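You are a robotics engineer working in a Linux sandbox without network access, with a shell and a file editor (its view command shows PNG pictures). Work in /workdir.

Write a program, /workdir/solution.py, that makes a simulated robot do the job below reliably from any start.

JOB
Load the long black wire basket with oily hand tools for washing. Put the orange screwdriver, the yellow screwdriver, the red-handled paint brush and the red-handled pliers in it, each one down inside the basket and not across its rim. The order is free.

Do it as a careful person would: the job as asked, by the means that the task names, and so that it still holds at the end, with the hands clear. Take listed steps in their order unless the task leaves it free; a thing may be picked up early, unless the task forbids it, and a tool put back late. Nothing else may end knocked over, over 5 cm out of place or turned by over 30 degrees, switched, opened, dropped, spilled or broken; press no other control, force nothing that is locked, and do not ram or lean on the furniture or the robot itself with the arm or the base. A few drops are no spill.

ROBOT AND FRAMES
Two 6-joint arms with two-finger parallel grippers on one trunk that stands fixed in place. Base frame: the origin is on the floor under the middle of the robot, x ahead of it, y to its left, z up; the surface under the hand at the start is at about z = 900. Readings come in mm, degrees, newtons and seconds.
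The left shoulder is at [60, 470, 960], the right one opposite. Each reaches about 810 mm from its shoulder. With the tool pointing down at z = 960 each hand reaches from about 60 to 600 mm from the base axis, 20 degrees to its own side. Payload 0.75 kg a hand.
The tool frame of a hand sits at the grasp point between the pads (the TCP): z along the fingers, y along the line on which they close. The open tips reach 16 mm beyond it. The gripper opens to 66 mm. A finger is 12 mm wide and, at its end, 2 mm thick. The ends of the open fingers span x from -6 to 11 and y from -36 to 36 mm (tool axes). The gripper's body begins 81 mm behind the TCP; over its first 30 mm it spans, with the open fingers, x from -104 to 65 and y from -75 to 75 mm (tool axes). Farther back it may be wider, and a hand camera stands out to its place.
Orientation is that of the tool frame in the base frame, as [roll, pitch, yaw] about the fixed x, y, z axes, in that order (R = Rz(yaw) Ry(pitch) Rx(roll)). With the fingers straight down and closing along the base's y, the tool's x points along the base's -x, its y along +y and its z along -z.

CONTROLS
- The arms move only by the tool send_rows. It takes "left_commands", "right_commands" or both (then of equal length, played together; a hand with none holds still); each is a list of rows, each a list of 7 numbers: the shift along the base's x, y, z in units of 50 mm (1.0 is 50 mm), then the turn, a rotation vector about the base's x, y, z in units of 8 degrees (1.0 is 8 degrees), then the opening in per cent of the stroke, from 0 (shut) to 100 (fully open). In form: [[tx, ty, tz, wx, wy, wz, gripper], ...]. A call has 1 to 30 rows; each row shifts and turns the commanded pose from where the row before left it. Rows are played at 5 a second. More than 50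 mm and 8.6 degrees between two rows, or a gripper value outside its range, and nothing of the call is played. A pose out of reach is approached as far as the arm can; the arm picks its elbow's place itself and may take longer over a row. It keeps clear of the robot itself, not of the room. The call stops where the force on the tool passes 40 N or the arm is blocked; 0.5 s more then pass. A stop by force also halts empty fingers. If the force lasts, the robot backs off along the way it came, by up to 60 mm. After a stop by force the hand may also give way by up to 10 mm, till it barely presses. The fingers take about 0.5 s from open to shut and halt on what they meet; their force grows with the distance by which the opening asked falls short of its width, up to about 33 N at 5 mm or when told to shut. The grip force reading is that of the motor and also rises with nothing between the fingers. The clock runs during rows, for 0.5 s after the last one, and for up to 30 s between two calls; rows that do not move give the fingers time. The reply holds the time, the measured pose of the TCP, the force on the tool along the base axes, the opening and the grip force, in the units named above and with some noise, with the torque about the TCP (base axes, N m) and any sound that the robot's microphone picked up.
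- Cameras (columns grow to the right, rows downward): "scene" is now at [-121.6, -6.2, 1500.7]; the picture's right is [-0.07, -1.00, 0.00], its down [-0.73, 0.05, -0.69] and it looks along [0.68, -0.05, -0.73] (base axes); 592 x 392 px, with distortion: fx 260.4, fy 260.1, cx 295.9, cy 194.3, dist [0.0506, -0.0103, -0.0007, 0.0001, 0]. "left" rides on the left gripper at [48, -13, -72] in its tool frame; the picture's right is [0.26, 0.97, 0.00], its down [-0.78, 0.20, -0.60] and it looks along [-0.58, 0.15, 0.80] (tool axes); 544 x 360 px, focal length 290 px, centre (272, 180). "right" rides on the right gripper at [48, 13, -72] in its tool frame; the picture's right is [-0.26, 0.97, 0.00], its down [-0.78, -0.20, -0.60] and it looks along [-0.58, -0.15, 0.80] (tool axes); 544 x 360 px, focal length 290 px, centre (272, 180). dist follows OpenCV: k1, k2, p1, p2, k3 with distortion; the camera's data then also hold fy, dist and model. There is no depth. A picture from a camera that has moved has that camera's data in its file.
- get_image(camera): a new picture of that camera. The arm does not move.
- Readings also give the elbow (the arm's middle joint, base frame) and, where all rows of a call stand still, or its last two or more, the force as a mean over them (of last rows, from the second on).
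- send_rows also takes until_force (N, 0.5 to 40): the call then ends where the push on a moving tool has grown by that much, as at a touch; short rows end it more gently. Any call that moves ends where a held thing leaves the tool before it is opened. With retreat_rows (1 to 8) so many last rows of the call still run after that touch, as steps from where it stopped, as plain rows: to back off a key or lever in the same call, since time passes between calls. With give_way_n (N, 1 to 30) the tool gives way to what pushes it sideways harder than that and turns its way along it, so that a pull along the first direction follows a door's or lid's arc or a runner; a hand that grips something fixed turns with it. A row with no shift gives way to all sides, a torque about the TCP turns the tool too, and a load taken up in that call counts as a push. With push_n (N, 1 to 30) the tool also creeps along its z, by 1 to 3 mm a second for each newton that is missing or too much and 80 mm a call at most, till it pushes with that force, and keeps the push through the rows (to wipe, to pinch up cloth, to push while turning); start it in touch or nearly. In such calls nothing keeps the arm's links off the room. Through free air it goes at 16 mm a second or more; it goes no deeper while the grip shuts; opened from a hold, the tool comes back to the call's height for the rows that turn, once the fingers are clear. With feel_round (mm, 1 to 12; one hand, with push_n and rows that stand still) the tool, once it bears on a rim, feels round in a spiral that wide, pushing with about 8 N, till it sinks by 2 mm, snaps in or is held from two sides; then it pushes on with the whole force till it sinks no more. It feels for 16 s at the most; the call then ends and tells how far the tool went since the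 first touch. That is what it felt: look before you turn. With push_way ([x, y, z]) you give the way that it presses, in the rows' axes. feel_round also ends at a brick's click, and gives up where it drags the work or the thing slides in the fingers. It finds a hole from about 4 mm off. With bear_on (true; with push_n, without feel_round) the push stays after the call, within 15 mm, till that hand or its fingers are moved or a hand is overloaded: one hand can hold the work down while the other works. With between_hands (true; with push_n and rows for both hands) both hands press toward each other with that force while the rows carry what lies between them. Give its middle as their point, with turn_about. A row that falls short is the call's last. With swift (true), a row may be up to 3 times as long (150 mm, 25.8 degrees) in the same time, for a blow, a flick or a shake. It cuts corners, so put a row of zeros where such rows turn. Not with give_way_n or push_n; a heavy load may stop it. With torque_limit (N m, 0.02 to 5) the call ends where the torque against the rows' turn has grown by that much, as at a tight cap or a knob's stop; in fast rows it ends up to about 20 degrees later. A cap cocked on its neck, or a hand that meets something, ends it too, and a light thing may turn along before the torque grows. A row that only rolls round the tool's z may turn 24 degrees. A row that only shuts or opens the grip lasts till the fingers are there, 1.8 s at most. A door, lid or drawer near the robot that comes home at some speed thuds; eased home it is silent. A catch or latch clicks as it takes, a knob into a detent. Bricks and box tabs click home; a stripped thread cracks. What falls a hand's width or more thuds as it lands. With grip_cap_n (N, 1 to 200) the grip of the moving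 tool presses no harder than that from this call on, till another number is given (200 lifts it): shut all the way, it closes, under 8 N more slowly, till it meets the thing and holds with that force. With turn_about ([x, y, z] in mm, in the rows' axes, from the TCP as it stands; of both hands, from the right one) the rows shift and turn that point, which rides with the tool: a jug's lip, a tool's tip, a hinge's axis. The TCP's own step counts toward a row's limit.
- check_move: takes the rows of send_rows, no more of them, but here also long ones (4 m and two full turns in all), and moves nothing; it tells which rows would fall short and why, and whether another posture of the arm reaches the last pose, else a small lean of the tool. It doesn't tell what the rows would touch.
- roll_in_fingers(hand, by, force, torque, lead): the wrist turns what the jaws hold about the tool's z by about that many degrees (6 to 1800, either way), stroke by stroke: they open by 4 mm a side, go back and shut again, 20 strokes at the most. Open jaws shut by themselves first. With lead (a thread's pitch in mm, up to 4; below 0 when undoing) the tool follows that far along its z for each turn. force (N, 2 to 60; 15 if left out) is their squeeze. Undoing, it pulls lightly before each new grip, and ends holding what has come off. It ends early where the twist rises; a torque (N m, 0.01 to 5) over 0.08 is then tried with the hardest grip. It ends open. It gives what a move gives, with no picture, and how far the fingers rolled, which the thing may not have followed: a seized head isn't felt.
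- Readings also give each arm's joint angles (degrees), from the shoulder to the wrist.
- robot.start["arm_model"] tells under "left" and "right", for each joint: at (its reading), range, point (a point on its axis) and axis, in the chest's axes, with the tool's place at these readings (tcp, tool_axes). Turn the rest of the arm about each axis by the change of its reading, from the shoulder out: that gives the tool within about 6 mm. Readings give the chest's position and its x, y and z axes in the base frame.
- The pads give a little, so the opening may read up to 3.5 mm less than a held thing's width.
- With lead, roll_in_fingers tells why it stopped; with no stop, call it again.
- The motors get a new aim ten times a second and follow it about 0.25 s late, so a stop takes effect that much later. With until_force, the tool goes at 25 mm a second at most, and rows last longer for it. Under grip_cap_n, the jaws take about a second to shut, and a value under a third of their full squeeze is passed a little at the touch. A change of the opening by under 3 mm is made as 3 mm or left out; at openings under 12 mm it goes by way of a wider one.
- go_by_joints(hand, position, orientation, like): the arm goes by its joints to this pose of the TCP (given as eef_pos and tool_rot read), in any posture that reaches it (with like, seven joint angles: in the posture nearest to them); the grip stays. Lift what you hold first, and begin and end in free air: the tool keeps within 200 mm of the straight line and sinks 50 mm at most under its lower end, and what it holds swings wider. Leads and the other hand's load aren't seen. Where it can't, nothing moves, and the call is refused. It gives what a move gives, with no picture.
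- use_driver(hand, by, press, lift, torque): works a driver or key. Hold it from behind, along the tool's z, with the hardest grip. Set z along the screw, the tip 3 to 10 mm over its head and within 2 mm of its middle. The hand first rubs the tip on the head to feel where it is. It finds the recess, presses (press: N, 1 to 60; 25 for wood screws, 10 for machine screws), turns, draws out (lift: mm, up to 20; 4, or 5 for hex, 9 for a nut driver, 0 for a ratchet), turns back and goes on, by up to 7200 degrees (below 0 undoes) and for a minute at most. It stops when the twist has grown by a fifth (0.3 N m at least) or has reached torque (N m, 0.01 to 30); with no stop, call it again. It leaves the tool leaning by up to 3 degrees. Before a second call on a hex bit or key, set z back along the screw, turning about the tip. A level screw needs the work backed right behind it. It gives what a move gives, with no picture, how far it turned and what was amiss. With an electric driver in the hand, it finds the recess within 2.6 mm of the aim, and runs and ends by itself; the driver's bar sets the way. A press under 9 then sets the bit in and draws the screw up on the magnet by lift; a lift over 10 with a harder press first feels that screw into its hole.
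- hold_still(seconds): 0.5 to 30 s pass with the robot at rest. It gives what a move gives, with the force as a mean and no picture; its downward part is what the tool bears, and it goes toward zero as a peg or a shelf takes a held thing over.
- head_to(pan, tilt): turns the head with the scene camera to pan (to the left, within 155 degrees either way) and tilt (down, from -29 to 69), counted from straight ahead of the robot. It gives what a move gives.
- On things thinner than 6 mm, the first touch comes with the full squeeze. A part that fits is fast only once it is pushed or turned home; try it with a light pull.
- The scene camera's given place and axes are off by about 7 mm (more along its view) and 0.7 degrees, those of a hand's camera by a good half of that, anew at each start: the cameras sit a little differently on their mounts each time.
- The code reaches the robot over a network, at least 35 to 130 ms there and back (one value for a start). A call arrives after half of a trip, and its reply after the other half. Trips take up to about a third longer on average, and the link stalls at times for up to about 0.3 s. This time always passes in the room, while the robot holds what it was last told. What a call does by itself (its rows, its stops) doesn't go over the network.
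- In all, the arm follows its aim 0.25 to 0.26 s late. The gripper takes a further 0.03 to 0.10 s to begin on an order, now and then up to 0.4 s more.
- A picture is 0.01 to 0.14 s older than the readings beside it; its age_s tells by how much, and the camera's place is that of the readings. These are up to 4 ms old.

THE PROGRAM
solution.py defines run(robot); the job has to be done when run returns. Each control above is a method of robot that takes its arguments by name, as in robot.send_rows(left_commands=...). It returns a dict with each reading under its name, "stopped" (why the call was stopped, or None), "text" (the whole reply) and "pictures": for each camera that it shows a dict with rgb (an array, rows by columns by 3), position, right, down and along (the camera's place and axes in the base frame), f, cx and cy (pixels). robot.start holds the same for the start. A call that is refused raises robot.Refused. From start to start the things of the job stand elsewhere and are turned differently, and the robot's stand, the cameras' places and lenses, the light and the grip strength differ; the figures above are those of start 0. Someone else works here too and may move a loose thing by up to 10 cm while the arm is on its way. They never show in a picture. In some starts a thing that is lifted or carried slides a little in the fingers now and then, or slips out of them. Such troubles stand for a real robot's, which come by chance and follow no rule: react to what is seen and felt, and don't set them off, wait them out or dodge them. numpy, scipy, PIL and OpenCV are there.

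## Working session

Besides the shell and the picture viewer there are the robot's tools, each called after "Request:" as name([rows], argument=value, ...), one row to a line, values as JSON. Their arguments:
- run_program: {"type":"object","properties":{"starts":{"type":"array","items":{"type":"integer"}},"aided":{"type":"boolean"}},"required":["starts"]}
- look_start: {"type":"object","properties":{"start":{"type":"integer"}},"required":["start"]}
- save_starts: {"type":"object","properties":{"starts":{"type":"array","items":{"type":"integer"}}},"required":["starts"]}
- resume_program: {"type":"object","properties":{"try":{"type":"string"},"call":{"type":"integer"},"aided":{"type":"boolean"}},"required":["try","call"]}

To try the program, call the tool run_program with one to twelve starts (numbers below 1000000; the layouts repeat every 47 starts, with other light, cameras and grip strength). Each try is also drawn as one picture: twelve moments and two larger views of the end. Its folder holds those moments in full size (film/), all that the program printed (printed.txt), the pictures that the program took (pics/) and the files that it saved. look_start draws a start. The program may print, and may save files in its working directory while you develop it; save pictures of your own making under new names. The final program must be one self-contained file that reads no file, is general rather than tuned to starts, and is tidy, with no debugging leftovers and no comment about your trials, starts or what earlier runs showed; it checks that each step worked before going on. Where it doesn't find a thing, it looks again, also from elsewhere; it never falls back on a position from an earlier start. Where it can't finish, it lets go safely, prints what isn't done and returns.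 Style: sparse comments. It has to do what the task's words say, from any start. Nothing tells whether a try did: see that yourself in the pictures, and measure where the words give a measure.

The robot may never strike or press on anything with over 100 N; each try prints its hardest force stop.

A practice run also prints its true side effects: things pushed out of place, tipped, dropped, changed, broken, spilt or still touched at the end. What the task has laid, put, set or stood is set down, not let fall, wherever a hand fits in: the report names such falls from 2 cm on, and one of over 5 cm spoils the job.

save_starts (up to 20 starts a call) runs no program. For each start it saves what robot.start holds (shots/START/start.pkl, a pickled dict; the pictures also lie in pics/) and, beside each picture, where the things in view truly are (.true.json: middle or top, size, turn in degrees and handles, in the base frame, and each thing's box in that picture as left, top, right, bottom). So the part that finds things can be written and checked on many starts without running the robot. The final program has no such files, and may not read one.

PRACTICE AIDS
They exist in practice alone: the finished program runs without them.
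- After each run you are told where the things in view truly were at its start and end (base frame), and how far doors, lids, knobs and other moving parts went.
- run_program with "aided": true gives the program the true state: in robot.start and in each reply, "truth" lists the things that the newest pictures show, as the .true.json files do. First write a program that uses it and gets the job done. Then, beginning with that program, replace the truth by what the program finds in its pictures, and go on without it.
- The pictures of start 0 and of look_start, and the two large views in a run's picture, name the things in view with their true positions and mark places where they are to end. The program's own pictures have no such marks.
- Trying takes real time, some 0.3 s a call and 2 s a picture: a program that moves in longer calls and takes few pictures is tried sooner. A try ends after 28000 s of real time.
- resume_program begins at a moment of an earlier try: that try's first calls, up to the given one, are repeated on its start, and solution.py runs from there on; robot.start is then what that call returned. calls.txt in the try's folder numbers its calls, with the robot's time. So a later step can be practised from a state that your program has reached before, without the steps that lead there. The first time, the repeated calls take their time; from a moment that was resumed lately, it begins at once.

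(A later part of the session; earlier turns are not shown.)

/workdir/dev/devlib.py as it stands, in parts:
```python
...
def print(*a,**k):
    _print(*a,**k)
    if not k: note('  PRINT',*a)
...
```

```bash
cd /workdir && sed -n 1230,1520p solution.py
```

```text
            view = view.without(better[0][1].points(better[0][0]), 7)
        return None

    def or_standing(self, view, tool, lying, near, margin):
        """The lying sighting, unless a screwdriver that has been dropped fits better standing on its butt."""
        if tool in self.lifted & {ORANGE, YELLOW}:
            seen = find_standing(view, tool, near)
            if seen.match > .5 and seen.seen > .3 and (lying is None or seen.score > lying.score - lying.fill + margin):
                return seen
        return lying

    def on_rim(self, view, tool):
        """The tool as it lies across the rim, if both a hand's picture and the scene picture show it at that height."""
        middle, reach = self.basket.centre[:2], np.array([HALF_WIDTH + 90, HALF_LENGTH + 60])
        seen = find_tool(view, tool, self.basket, middle - reach, middle + reach, level=RIM + 3)
        if seen and seen.match > .6 and seen.seen > .3 and seen.fill > .3:
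            again = find_tool(self.scene, tool, self.basket, seen.point[:2] - 30, seen.point[:2] + 30,
                              seen.yaw + np.arange(-12, 13, 6), RIM + 3)
            if again and again.clear and length(again.point - seen.point) < 40:
                return seen
        return None

    def search(self, tool):
        """Looks over the bench with the hands' cameras."""
        x, y, _ = self.basket.centre
        for middle in np.array([[x + 130, y], [x - 130, y], [x - 80, y - 330], [x + 130, y - 400], [x - 30, y + 350]]):
            patch = [[*(middle + d), BENCH] for d in itertools.product((-70, 0, 70), range(-180, 181, 60))]
            _, view = self.look_at(np.array(patch))
            seen = self.on_bench(view, tool, middle - 260, middle + 260)
            if seen and seen.clear and seen.score > .4:
                return seen
        return None

    def sight(self, hold, lead, reach, yaws=range(0, 360, 6)):
        view = self.cameras[hold.hand].look()
        low, high = lead.point[:2] - reach, lead.point[:2] + reach
        seen = best_of(find_tool(view, form, self.basket, low, high, yaws, lead.level, lead) for form in hold.tool.forms(hold.grip))
        seen = self.or_standing(view, hold.tool, seen, lead.point, -.05 if lead.upright else .2)
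        if seen and seen.upright and lead.upright:
            seen.axes = lead.axes
        return seen if seen and seen.clear else None

    # Taking a tool

    def approach(self, tool, lead, failed):
        """Brings a hand over the tool, and plans anew as long as things turn out to lie elsewhere."""
        for _ in range(5):
            basket = self.basket
            if lead.upright:
                lead = facing_a_hand(tool, lead, basket, self.clutter)
            hold = plan_pick(tool, lead, basket, self.clutter, failed)
            if hold is None:
                raise Trouble('it is out of reach')
            arm = self.arms[hold.hand]
            self.park(but=hold.hand)
            arm.set_opening(66)
            arm.swing(*hold.above(lead, 165))
            self.survey()
            seen = self.sight(hold, lead, 170)
            if seen is None:
                failed.append(hold)
                self.mirages.append((tool, lead.middle(tool)[:2]))
                raise Trouble('it was not seen from above')
            offset = seen.middle(tool) - lead.middle(tool)
            if length(offset) < 35 and length(turn_between(seen.axes, lead.axes)) < 22 and self.basket is basket:
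                return hold, seen
            lead = replace(seen, point=seen.point - offset * (length(offset) < 35))
        raise Trouble('it was seen in a new place each time')

    def follow_down(self, hold, last, slack):
        """Sights the tool again; a shift along the line of sight alone is the picture's doubt about its height."""
        arm = self.arms[hold.hand]
        seen = self.sight(hold, last, 30, last.yaw + np.arange(-12, 13, 4))
        if seen:
            was, now = (hold.pose(s)[0] - arm.p - arm.R @ self.cameras[hold.hand].place for s in (last, seen))
            if min(length(now - was), length(now * was[2] / now[2] - was)) < slack:
                return seen
        raise Trouble('it is no longer under the hand')

    def grasp(self, hold, seen):
        arm = self.arms[hold.hand]
        arm.set_opening(hold.width + hold.tool.slack)
        for height, slack in ((85, 32), (45, 18), (22, 14)):
            arm.way_out = hold.above(seen, 165)
            arm.move(*hold.above(seen, height), step=20 if height > 50 else 10, within=1.5)
            seen = self.follow_down(hold, seen, slack)
        if seen.level > BENCH or seen.upright:
            arm.move(*hold.pose(seen), step=6, within=1.)
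        else:
            p, R = hold.above(seen, 12)
            arm.move(p, R, step=6, within=1.)
            arm.way_out = hold.lifted((p, R), 150)
            arm.touch_down(p, R, p[2] - 12)
            if all(arm.p[2] - hold.pose(s)[0][2] > 5.5 for s in (seen, self.follow_down(hold, seen, 22))):
                raise Trouble('a finger has not come down to the bench')
            if abs(hold.axes[2, 1]) > .05:
                arm.set_opening(hold.width + RELEASE)
                arm.touch_down(arm.p, R, arm.p[2] - 6 * abs(hold.axes[2, 1]))
            elif hold.tool.height > 15:
                arm.move(*hold.lifted(arm.pose, 4))
        start = arm.pose
        arm.set_opening(0)
        arm.set_opening(0)
        if abs(arm.opening - hold.width + 1) > 8:
            raise Trouble(f'the fingers shut to {arm.opening:.0f} mm')
        arm.load, hold.width = hold.load(), max(hold.width, arm.opening + 1)
        self.lifted.add(hold.tool)
        arm.glide([hold.lifted(start, h) for h in (4, 10, 18, 28, 40, 55, 73, 93, 115, 137, 159) if hold.firm or h < 20])
        arm.way_out = None
        return seen

    def check_hold(self, hold):
        """A picture with the held tool blanked out, and the hold as it is now."""
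        arm, forms = self.arms[hold.hand], hold.tool.forms(hold.grip)
        view = self.cameras[hold.hand].look(empty=False)
        p, R = view.hand
        axes = R @ hold.axes.T
        seen = best_of(find_in_hand(view, form, (p - axes @ hold.place, axes), hold.grip[2]) for form in forms)
        if not arm.holding or seen.match < .33:
            raise Trouble('it is not in the fingers as it was taken')
        for shell in itertools.chain(*(form.shells for form in forms)):
            view.cover(view.free, seen.point + shell @ seen.axes.T, 0, 5)
        now = replace(hold, place=(p - seen.point) @ seen.axes, axes=seen.axes.T @ R)
        if now.like(hold):
            return view, hold
        arm.load = now.load()
        return view, now

    # Putting it down

    def descend(self, hold, drop):
        """Lowers the tool into the basket; tells whether basket and hold have stayed as they were, and gives the hold."""
        arm, basket = self.arms[hold.hand], self.basket
        (top, R), (bottom, _) = drop.hover, drop.release
        aim = lambda share: (top + (bottom - top) * share - fix[:3], rotation(-fix[3:]) @ R)
        fix = prior = self.errors.get(hold.hand, SAG) * [1, 1, 1, 0, 0, 1]
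        for share in (0, .45, 1):
            self.survey()
            view, now = self.check_hold(hold)
            if now is not hold or self.basket is not basket:
                return False, now
            found, wires = fit_to_basket(view, basket, prior, HAND_ERROR * .7, 16)
            if wires[:2].min() > 40 and length(found[:3] - prior[:3]) < 15:
                fix = found
            arm.way_out = aim(0)
            arm.move(*aim(share), step=12, within=1.5)
        self.survey()
        return self.basket is basket, hold

    def put_in(self, hold):
        arm = self.arms[hold.hand]
        _, hold = self.check_hold(hold)
        blocked = False
        for _ in range(5):
            drop = plan_drop(hold, self.basket)
            if drop is None or drop.cost > 380:
                raise Trouble('the basket is out of reach with this hold')
            arm.swing(*drop.hover)
            try:
                there, hold = self.descend(hold, drop)
            except Blocked:
                if blocked:
                    raise
                there, blocked = False, True
            if there:
                return self.release(hold)
            arm.back_out()
        raise Trouble('it could not be brought into the basket')

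    def release(self, hold):
        """Lets go and draws back; shutting the fingers then shows whether the tool has stayed on one of them."""
        arm = self.arms[hold.hand]
        low, high = arm.pose, arm.way_out
        arm.let_go(hold.width + RELEASE)
        for wider in (2, 3):
            arm.move(*high, step=15)
            arm.set_opening(0)
            arm.set_opening(0)
            if arm.opening < 3.5:
                break
            arm.move(*low, step=12)
            arm.let_go(hold.width + wider * RELEASE)
        arm.back_out()
        arm.let_go(66)

    def set_down(self, hold, origin):
        """Lays the held tool where it is easier to take; with a weak hold it stays just over the bench on the way."""
        arm = self.arms[hold.hand]
        arm.back_out()
        others = [s.points(tool) for tool in TOOLS
                  if tool not in self.inside | {hold.tool} and (s := self.on_bench(self.scene, tool))]
        bare = self.scene.without(self.basket.corners(20), 3)
        for shell in hold.tool.shells:
            bare.cover(bare.free, origin.point + shell @ origin.axes.T, 0, 5)
        origin = Sighting(np.r_[origin.point[:2], BENCH + hold.tool.height], rot_z(origin.yaw))
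        flat = hold.pose(plan_relay(hold, origin, self.basket, self.clutter, others + [litter(bare)], bench_edge(self.scene)))
        p, R = hold.lifted(flat, BENCH + 20 - arm.lowest(*flat))
        above = hold.lifted((p, R), 150)
        if hold.firm:
            arm.swing(*above)
        arm.way_out = above
        arm.move(p, R, step=12, within=2.)
        arm.touch_down(p, R, flat[0][2])
        arm.let_go(hold.width + hold.tool.slack)

    # The whole of it

    def locate(self, tool):
        """Where the tool lies; None if it is down in the basket."""
        self.park()
        self.scene = self.survey()
        lead = self.on_bench(self.scene, tool)
        lead = lead and self.or_standing(self.scene.without(self.basket.corners(-4)), tool, lead, lead.middle(tool), .05)
        if lead is None or (tool in self.lifted and not (lead.plain or lead.upright)):
            across = self.on_rim(self.inspect(), tool)
            if across:
                return across
            if tool in self.lifted and self.contents[tool] > 1.1 * self.stock[tool] + .15 * tool.area:
                return None
        lead = lead or self.search(tool)
        if lead is None and not (tool in self.lifted and self.contents[tool] > .15 * tool.area):
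            self.mirages.clear()
            raise Trouble('it was not found')
        return lead

    def carry(self, tool, lead, failed):
        hold, seen = self.approach(tool, lead, failed)
        arm = self.arms[hold.hand]
        try:
            seen = self.grasp(hold, seen)
            if hold.firm:
                self.put_in(hold)
            else:
                self.set_down(hold, seen)
        except Trouble:
            failed.append(hold)
            if arm.holding and hold.firm:
                self.set_down(hold, seen)
            raise
        finally:
            if arm.grip == 0:
                arm.let_go(max(arm.opening, hold.width) + RELEASE)

    def load(self, tool):
        self.stock[tool] = self.contents[tool]
        failed = []
        for attempt in range(ATTEMPTS + 1):
            try:
                lead = self.locate(tool)
                if lead is None:
                    self.inside.add(tool)
                    return
                if attempt < ATTEMPTS:
                    self.carry(tool, lead, failed)
            except Trouble as error:
                print(f'{tool.name}: {error}')

    def review(self):
        """Strikes off any tool that is seen outside the basket or across its rim after all."""
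        above = self.inspect()
        self.park()
        self.scene = self.survey()
        for tool in TOOLS:
            seen = self.on_bench(self.scene, tool)
            if (seen and seen.plain) or self.on_rim(above, tool):
                self.inside.discard(tool)


def run(robot):
    job = Job(robot)
    try:
        job.prepare()
        for _ in range(2):
            left = [tool for tool in TOOLS if tool not in job.inside]
            for tool in left:
                job.load(tool)
            if left:
                job.review()
    except (Trouble, robot.Refused) as trouble:
        print(f'Stopped: {trouble}')
    missing = [tool.name for tool in TOOLS if tool not in job.inside]
    print('Not in the basket: ' + ', '.join(missing) if missing else 'All four tools are in the basket.')
```

```bash
cd /workdir && ls runs/042_start204/pics | tail -14; cat dev/t_fin.py; python3 - <<'E'
import cv2,glob,numpy as np
fs=sorted(glob.glob('/workdir/runs/042_start204/pics/*.png'))
h=[f for f in fs if 'scene' not in f][-1]; s=[f for f in fs if 'scene' in f][-1]
print(h,s)
a=cv2.resize(cv2.imread(h),None,fx=2,fy=2,interpolation=cv2.INTER_CUBIC)
b=cv2.imread(s)[130:250,240:410]; b=cv2.resize(b,None,fx=6,fy=6,interpolation=cv2.INTER_CUBIC)
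cv2.imwrite('/workdir/pics/z2.png',np.hstack([a,b]))
E
```

```text
288_right.json
288_right.png
293_right.json
293_right.png
297_right.json
297_right.png
302_right.json
302_right.png
307_left.json
307_left.png
313_right.json
313_right.png
315_scene.json
315_scene.png
import sys,glob,cv2,numpy as np
sys.path.insert(0,'/workdir/dev'); from data import sheet
ims=[]
for d in sorted(glob.glob(f'/workdir/runs/{sys.argv[1]}_*'),key=lambda d:int(d.split('start')[1])):
    fs=sorted(glob.glob(d+'/pics/*.png')+glob.glob(d+'/pics/*.jpg'))
    hand=[f for f in fs if 'scene' not in f.split('/')[-1]][-1]; scene=[f for f in fs if 'scene' in f.split('/')[-1]][-1]
    a=cv2.resize(cv2.imread(hand)[:,90:450],(250,250),interpolation=cv2.INTER_AREA)
    b=cv2.resize(cv2.imread(scene)[105:265,205:400],(305,250),interpolation=cv2.INTER_CUBIC)
    im=np.hstack([a,b]); cv2.putText(im,d.split('start')[1],(4,242),0,.7,(0,255,255),2); ims.append(im)
sheet(ims,3)
/workdir/runs/042_start204/pics/313_right.png /workdir/runs/042_start204/pics/315_scene.png
```

View /workdir/pics/z2.png

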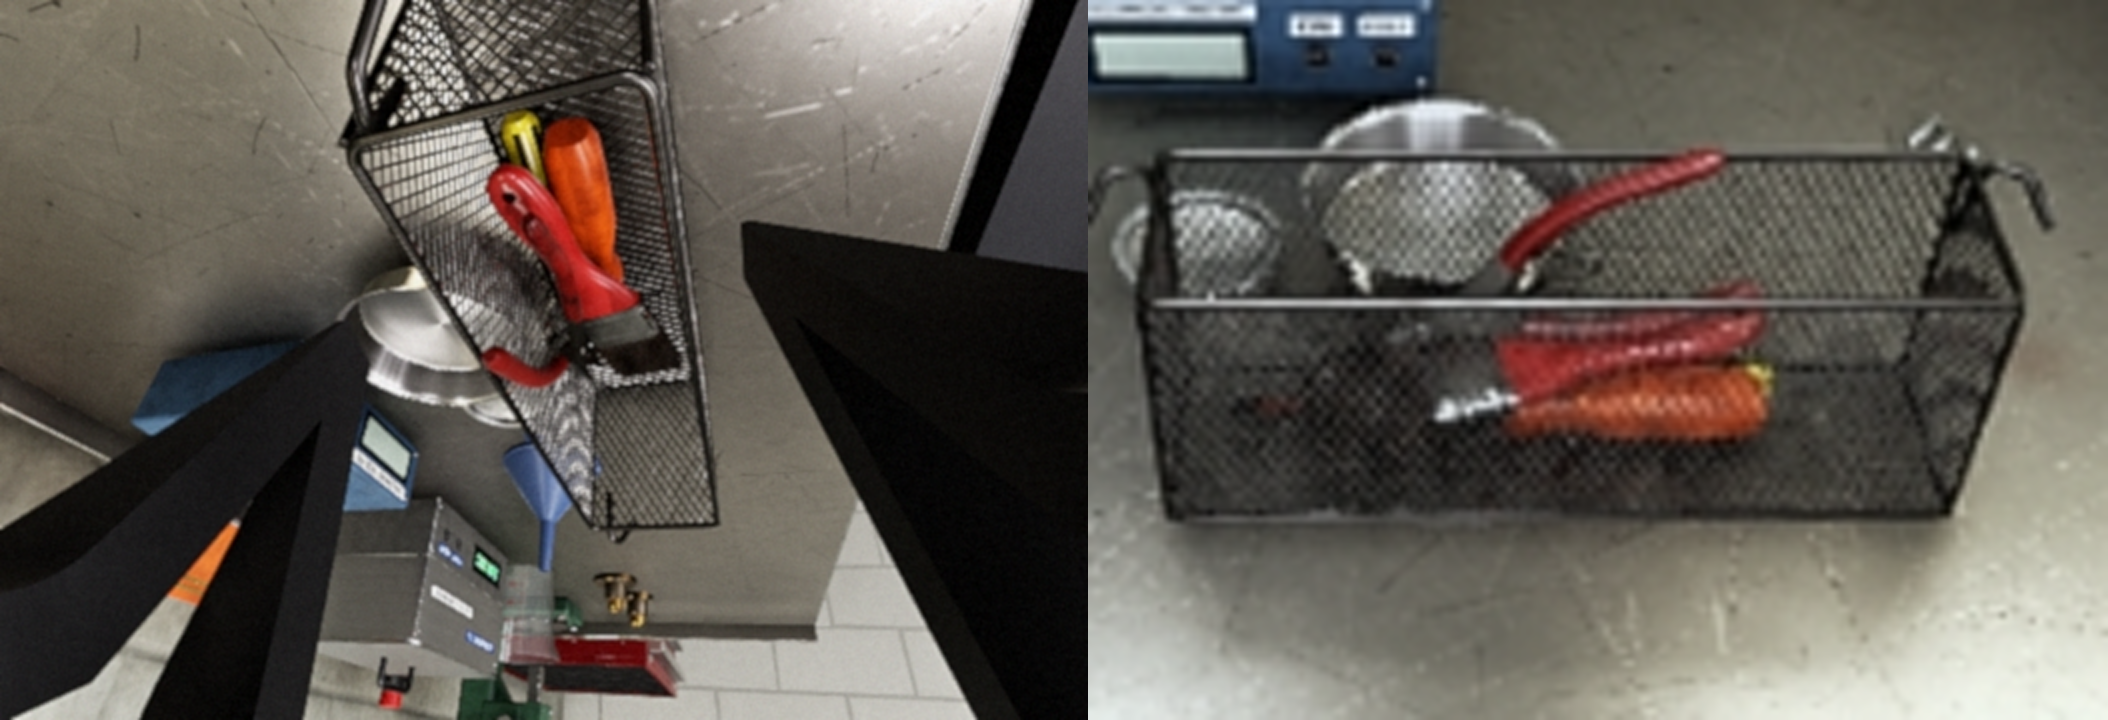

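```bash
cd /workdir && cat dev/t_end.py; for r in 036 037 038 039 040; do echo == $r; python3 dev/t_end.py $r 2>&1 | cut -c1-220; done
```

```text
import sys,glob,pickle,cv2,numpy as np
sys.path.insert(0,'/workdir/dev'); from data import sheet
ims=[]
for f in sorted(glob.glob(f'/workdir/runs/{sys.argv[1]}*/log.pkl')):
    L=pickle.load(open(f,'rb')); s=f.split('/')[-2]
    T=L[-1]['truth']
    print(s,[(n[:3],T[n]['foot_top_z'],round(T[n]['tilt'])) for n in ('orange screwdriver','paint brush','yellow screwdriver','ring pliers') if n in T])
    e=[e for e in L if e['kind']=='hand'][-1]
    im=cv2.resize(e['pic']['rgb'][:,:,::-1],(408,270),interpolation=cv2.INTER_AREA); cv2.putText(im,s,(4,262),0,.55,(0,255,255),2); ims.append(im)
sheet(ims[:20],4)
== 036
Traceback (most recent call last):
  File "/workdir/dev/t_end.py", line 10, in <module>
    sheet(ims[:20],4)
    ~~~~~^^^^^^^^^^^^
  File "/workdir/dev/data.py", line 10, in sheet
    cv2.imwrite(f'/workdir/pics/{name}.png',np.vstack([np.hstack(ims[i:i+n]) for i in range(0,len(ims),n)]))
                                            ~~~~~~~~~^^^^^^^^^^^^^^^^^^^^^^^^^^^^^^^^^^^^^^^^^^^^^^^^^^^^^^
ValueError: need at least one array to concatenate
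== 037
Traceback (most recent call last):
  File "/workdir/dev/t_end.py", line 10, in <module>
    sheet(ims[:20],4)
    ~~~~~^^^^^^^^^^^^
  File "/workdir/dev/data.py", line 10, in sheet
    cv2.imwrite(f'/workdir/pics/{name}.png',np.vstack([np.hstack(ims[i:i+n]) for i in range(0,len(ims),n)]))
                                            ~~~~~~~~~^^^^^^^^^^^^^^^^^^^^^^^^^^^^^^^^^^^^^^^^^^^^^^^^^^^^^^
ValueError: need at least one array to concatenate
== 038
038_start105 [('ora', [893.0, 941.0], 90), ('pai', [898.0, 959.0], 12), ('yel', [904.0, 924.0], 90), ('rin', [893.0, 989.0], 31)]
038_start107 [('ora', [899.0, 938.0], 90), ('pai', [904.0, 921.0], 0), ('yel', [902.0, 933.0], 2), ('rin', [915.0, 957.0], 13)]
038_start141 [('ora', [900.0, 948.0], 3), ('pai', [891.0, 964.0], 91), ('yel', [894.0, 960.0], 90), ('rin', [899.0, 950.0], 67)]
038_start142 [('ora', [900.0, 941.0], 1), ('pai', [902.0, 949.0], 9), ('yel', [902.0, 933.0], 2), ('rin', [897.0, 978.0], 161)]
038_start143 [('ora', [901.0, 941.0], 1), ('pai', [901.0, 950.0], 8), ('yel', [899.0, 926.0], 90), ('rin', [907.0, 948.0], 165)]
038_start144 [('ora', [901.0, 941.0], 1), ('pai', [920.0, 972.0], 9), ('yel', [888.0, 929.0], 175), ('rin', [888.0, 994.0], 30)]
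038_start145 [('ora', [900.0, 948.0], 3), ('pai', [904.0, 955.0], 91), ('yel', [902.0, 933.0], 2), ('rin', [898.0, 946.0], 52)]
038_start146 [('ora', [901.0, 941.0], 1), ('pai', [891.0, 965.0], 88), ('yel', [904.0, 924.0], 90), ('rin', [900.0, 963.0], 12)]
038_start147 [('ora', [904.0, 935.0], 90), ('pai', [903.0, 922.0], 3), ('yel', [904.0, 935.0], 90), ('rin', [918.0, 951.0], 13)]
038_start148 [('ora', [900.0, 948.0], 3), ('pai', [893.0, 954.0], 36), ('yel', [896.0, 927.0], 178), ('rin', [893.0, 956.0], 138)]
038_start95 [('ora', [900.0, 948.0], 3), ('pai', [891.0, 965.0], 92), ('yel', [904.0, 925.0], 89), ('rin', [892.0, 976.0], 34)]
038_start98 [('ora', [901.0, 941.0], 1), ('pai', [904.0, 921.0], 0), ('yel', [902.0, 965.0], 11), ('rin', [897.0, 959.0], 17)]
== 039
039_start149 [('ora', [893.0, 941.0], 90), ('pai', [904.0, 921.0], 0), ('yel', [914.0, 941.0], 86), ('rin', [920.0, 951.0], 6)]
039_start150 [('ora', [900.0, 948.0], 3), ('pai', [897.0, 960.0], 91), ('yel', [931.0, 959.0], 1), ('rin', [904.0, 994.0], 20)]
039_start151 [('ora', [904.0, 935.0], 90), ('pai', [904.0, 921.0], 0), ('yel', [911.0, 940.0], 83), ('rin', [894.0, 952.0], 154)]
039_start152 [('ora', [904.0, 935.0], 90), ('pai', [902.0, 921.0], 179), ('yel', [902.0, 945.0], 6), ('rin', [912.0, 951.0], 17)]
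039_start154 [('ora', [880.0, 945.0], 173), ('pai', [894.0, 961.0], 120), ('yel', [903.0, 1113.0], 92), ('rin', [890.0, 974.0], 36)]
039_start155 [('ora', [880.0, 945.0], 173), ('pai', [903.0, 922.0], 2), ('yel', [899.0, 948.0], 88), ('rin', [896.0, 968.0], 27)]
039_start156 [('ora', [900.0, 948.0], 3), ('pai', [904.0, 921.0], 0), ('yel', [896.0, 927.0], 178), ('rin', [910.0, 951.0], 23)]
039_start157 [('ora', [904.0, 935.0], 90), ('pai', [904.0, 921.0], 0), ('yel', [904.0, 976.0], 86), ('rin', [893.0, 953.0], 32)]
039_start158 [('ora', [904.0, 935.0], 90), ('pai', [891.0, 966.0], 80), ('yel', [902.0, 927.0], 1), ('rin', [899.0, 933.0], 20)]
039_start159 [('ora', [901.0, 941.0], 1), ('pai', [895.0, 945.0], 29), ('yel', [902.0, 961.0], 10), ('rin', [913.0, 957.0], 8)]
039_start160 [('ora', [904.0, 935.0], 90), ('pai', [902.0, 922.0], 178), ('yel', [919.0, 942.0], 90), ('rin', [913.0, 948.0], 14)]
039_start161 [('ora', [900.0, 948.0], 3), ('pai', [904.0, 956.0], 89), ('yel', [902.0, 927.0], 1), ('rin', [924.0, 980.0], 36)]
== 040
040_start154 [('ora', [904.0, 943.0], 90), ('pai', [901.0, 926.0], 7), ('yel', [888.0, 929.0], 175), ('rin', [911.0, 957.0], 13)]
040_start161 [('ora', [921.0, 961.0], 1), ('pai', [890.0, 962.0], 126), ('yel', [902.0, 933.0], 2), ('rin', [927.0, 973.0], 26)]
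040_start162 [('ora', [900.0, 948.0], 3), ('pai', [901.0, 956.0], 10), ('yel', [902.0, 933.0], 2), ('rin', [915.0, 957.0], 23)]
040_start163 [('ora', [904.0, 935.0], 90), ('pai', [898.0, 946.0], 33), ('yel', [902.0, 933.0], 2), ('rin', [891.0, 964.0], 42)]
040_start164 [('ora', [893.0, 941.0], 90), ('pai', [900.0, 947.0], 8), ('yel', [895.0, 927.0], 90), ('rin', [923.0, 955.0], 11)]
040_start165 [('ora', [904.0, 935.0], 90), ('pai', [898.0, 946.0], 8), ('yel', [901.0, 926.0], 90), ('rin', [920.0, 947.0], 13)]
040_start166 [('ora', [893.0, 941.0], 90), ('pai', [920.0, 943.0], 2), ('yel', [902.0, 933.0], 2), ('rin', [884.0, 977.0], 31)]
040_start167 [('ora', [900.0, 948.0], 3), ('pai', [899.0, 934.0], 14), ('yel', [902.0, 933.0], 2), ('rin', [909.0, 953.0], 8)]
040_start168 [('ora', [904.0, 935.0], 90), ('pai', [898.0, 949.0], 9), ('yel', [904.0, 927.0], 0), ('rin', [894.0, 978.0], 151)]
040_start169 [('ora', [904.0, 935.0], 90), ('pai', [891.0, 966.0], 78), ('yel', [902.0, 933.0], 2), ('rin', [890.0, 978.0], 43)]
040_start170 [('ora', [904.0, 935.0], 90), ('pai', [899.0, 958.0], 12), ('yel', [901.0, 925.0], 90), ('rin', [911.0, 963.0], 9)]
040_start171 [('ora', [900.0, 948.0], 3), ('pai', [891.0, 964.0], 89), ('yel', [902.0, 933.0], 2), ('rin', [899.0, 936.0], 28)]
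```

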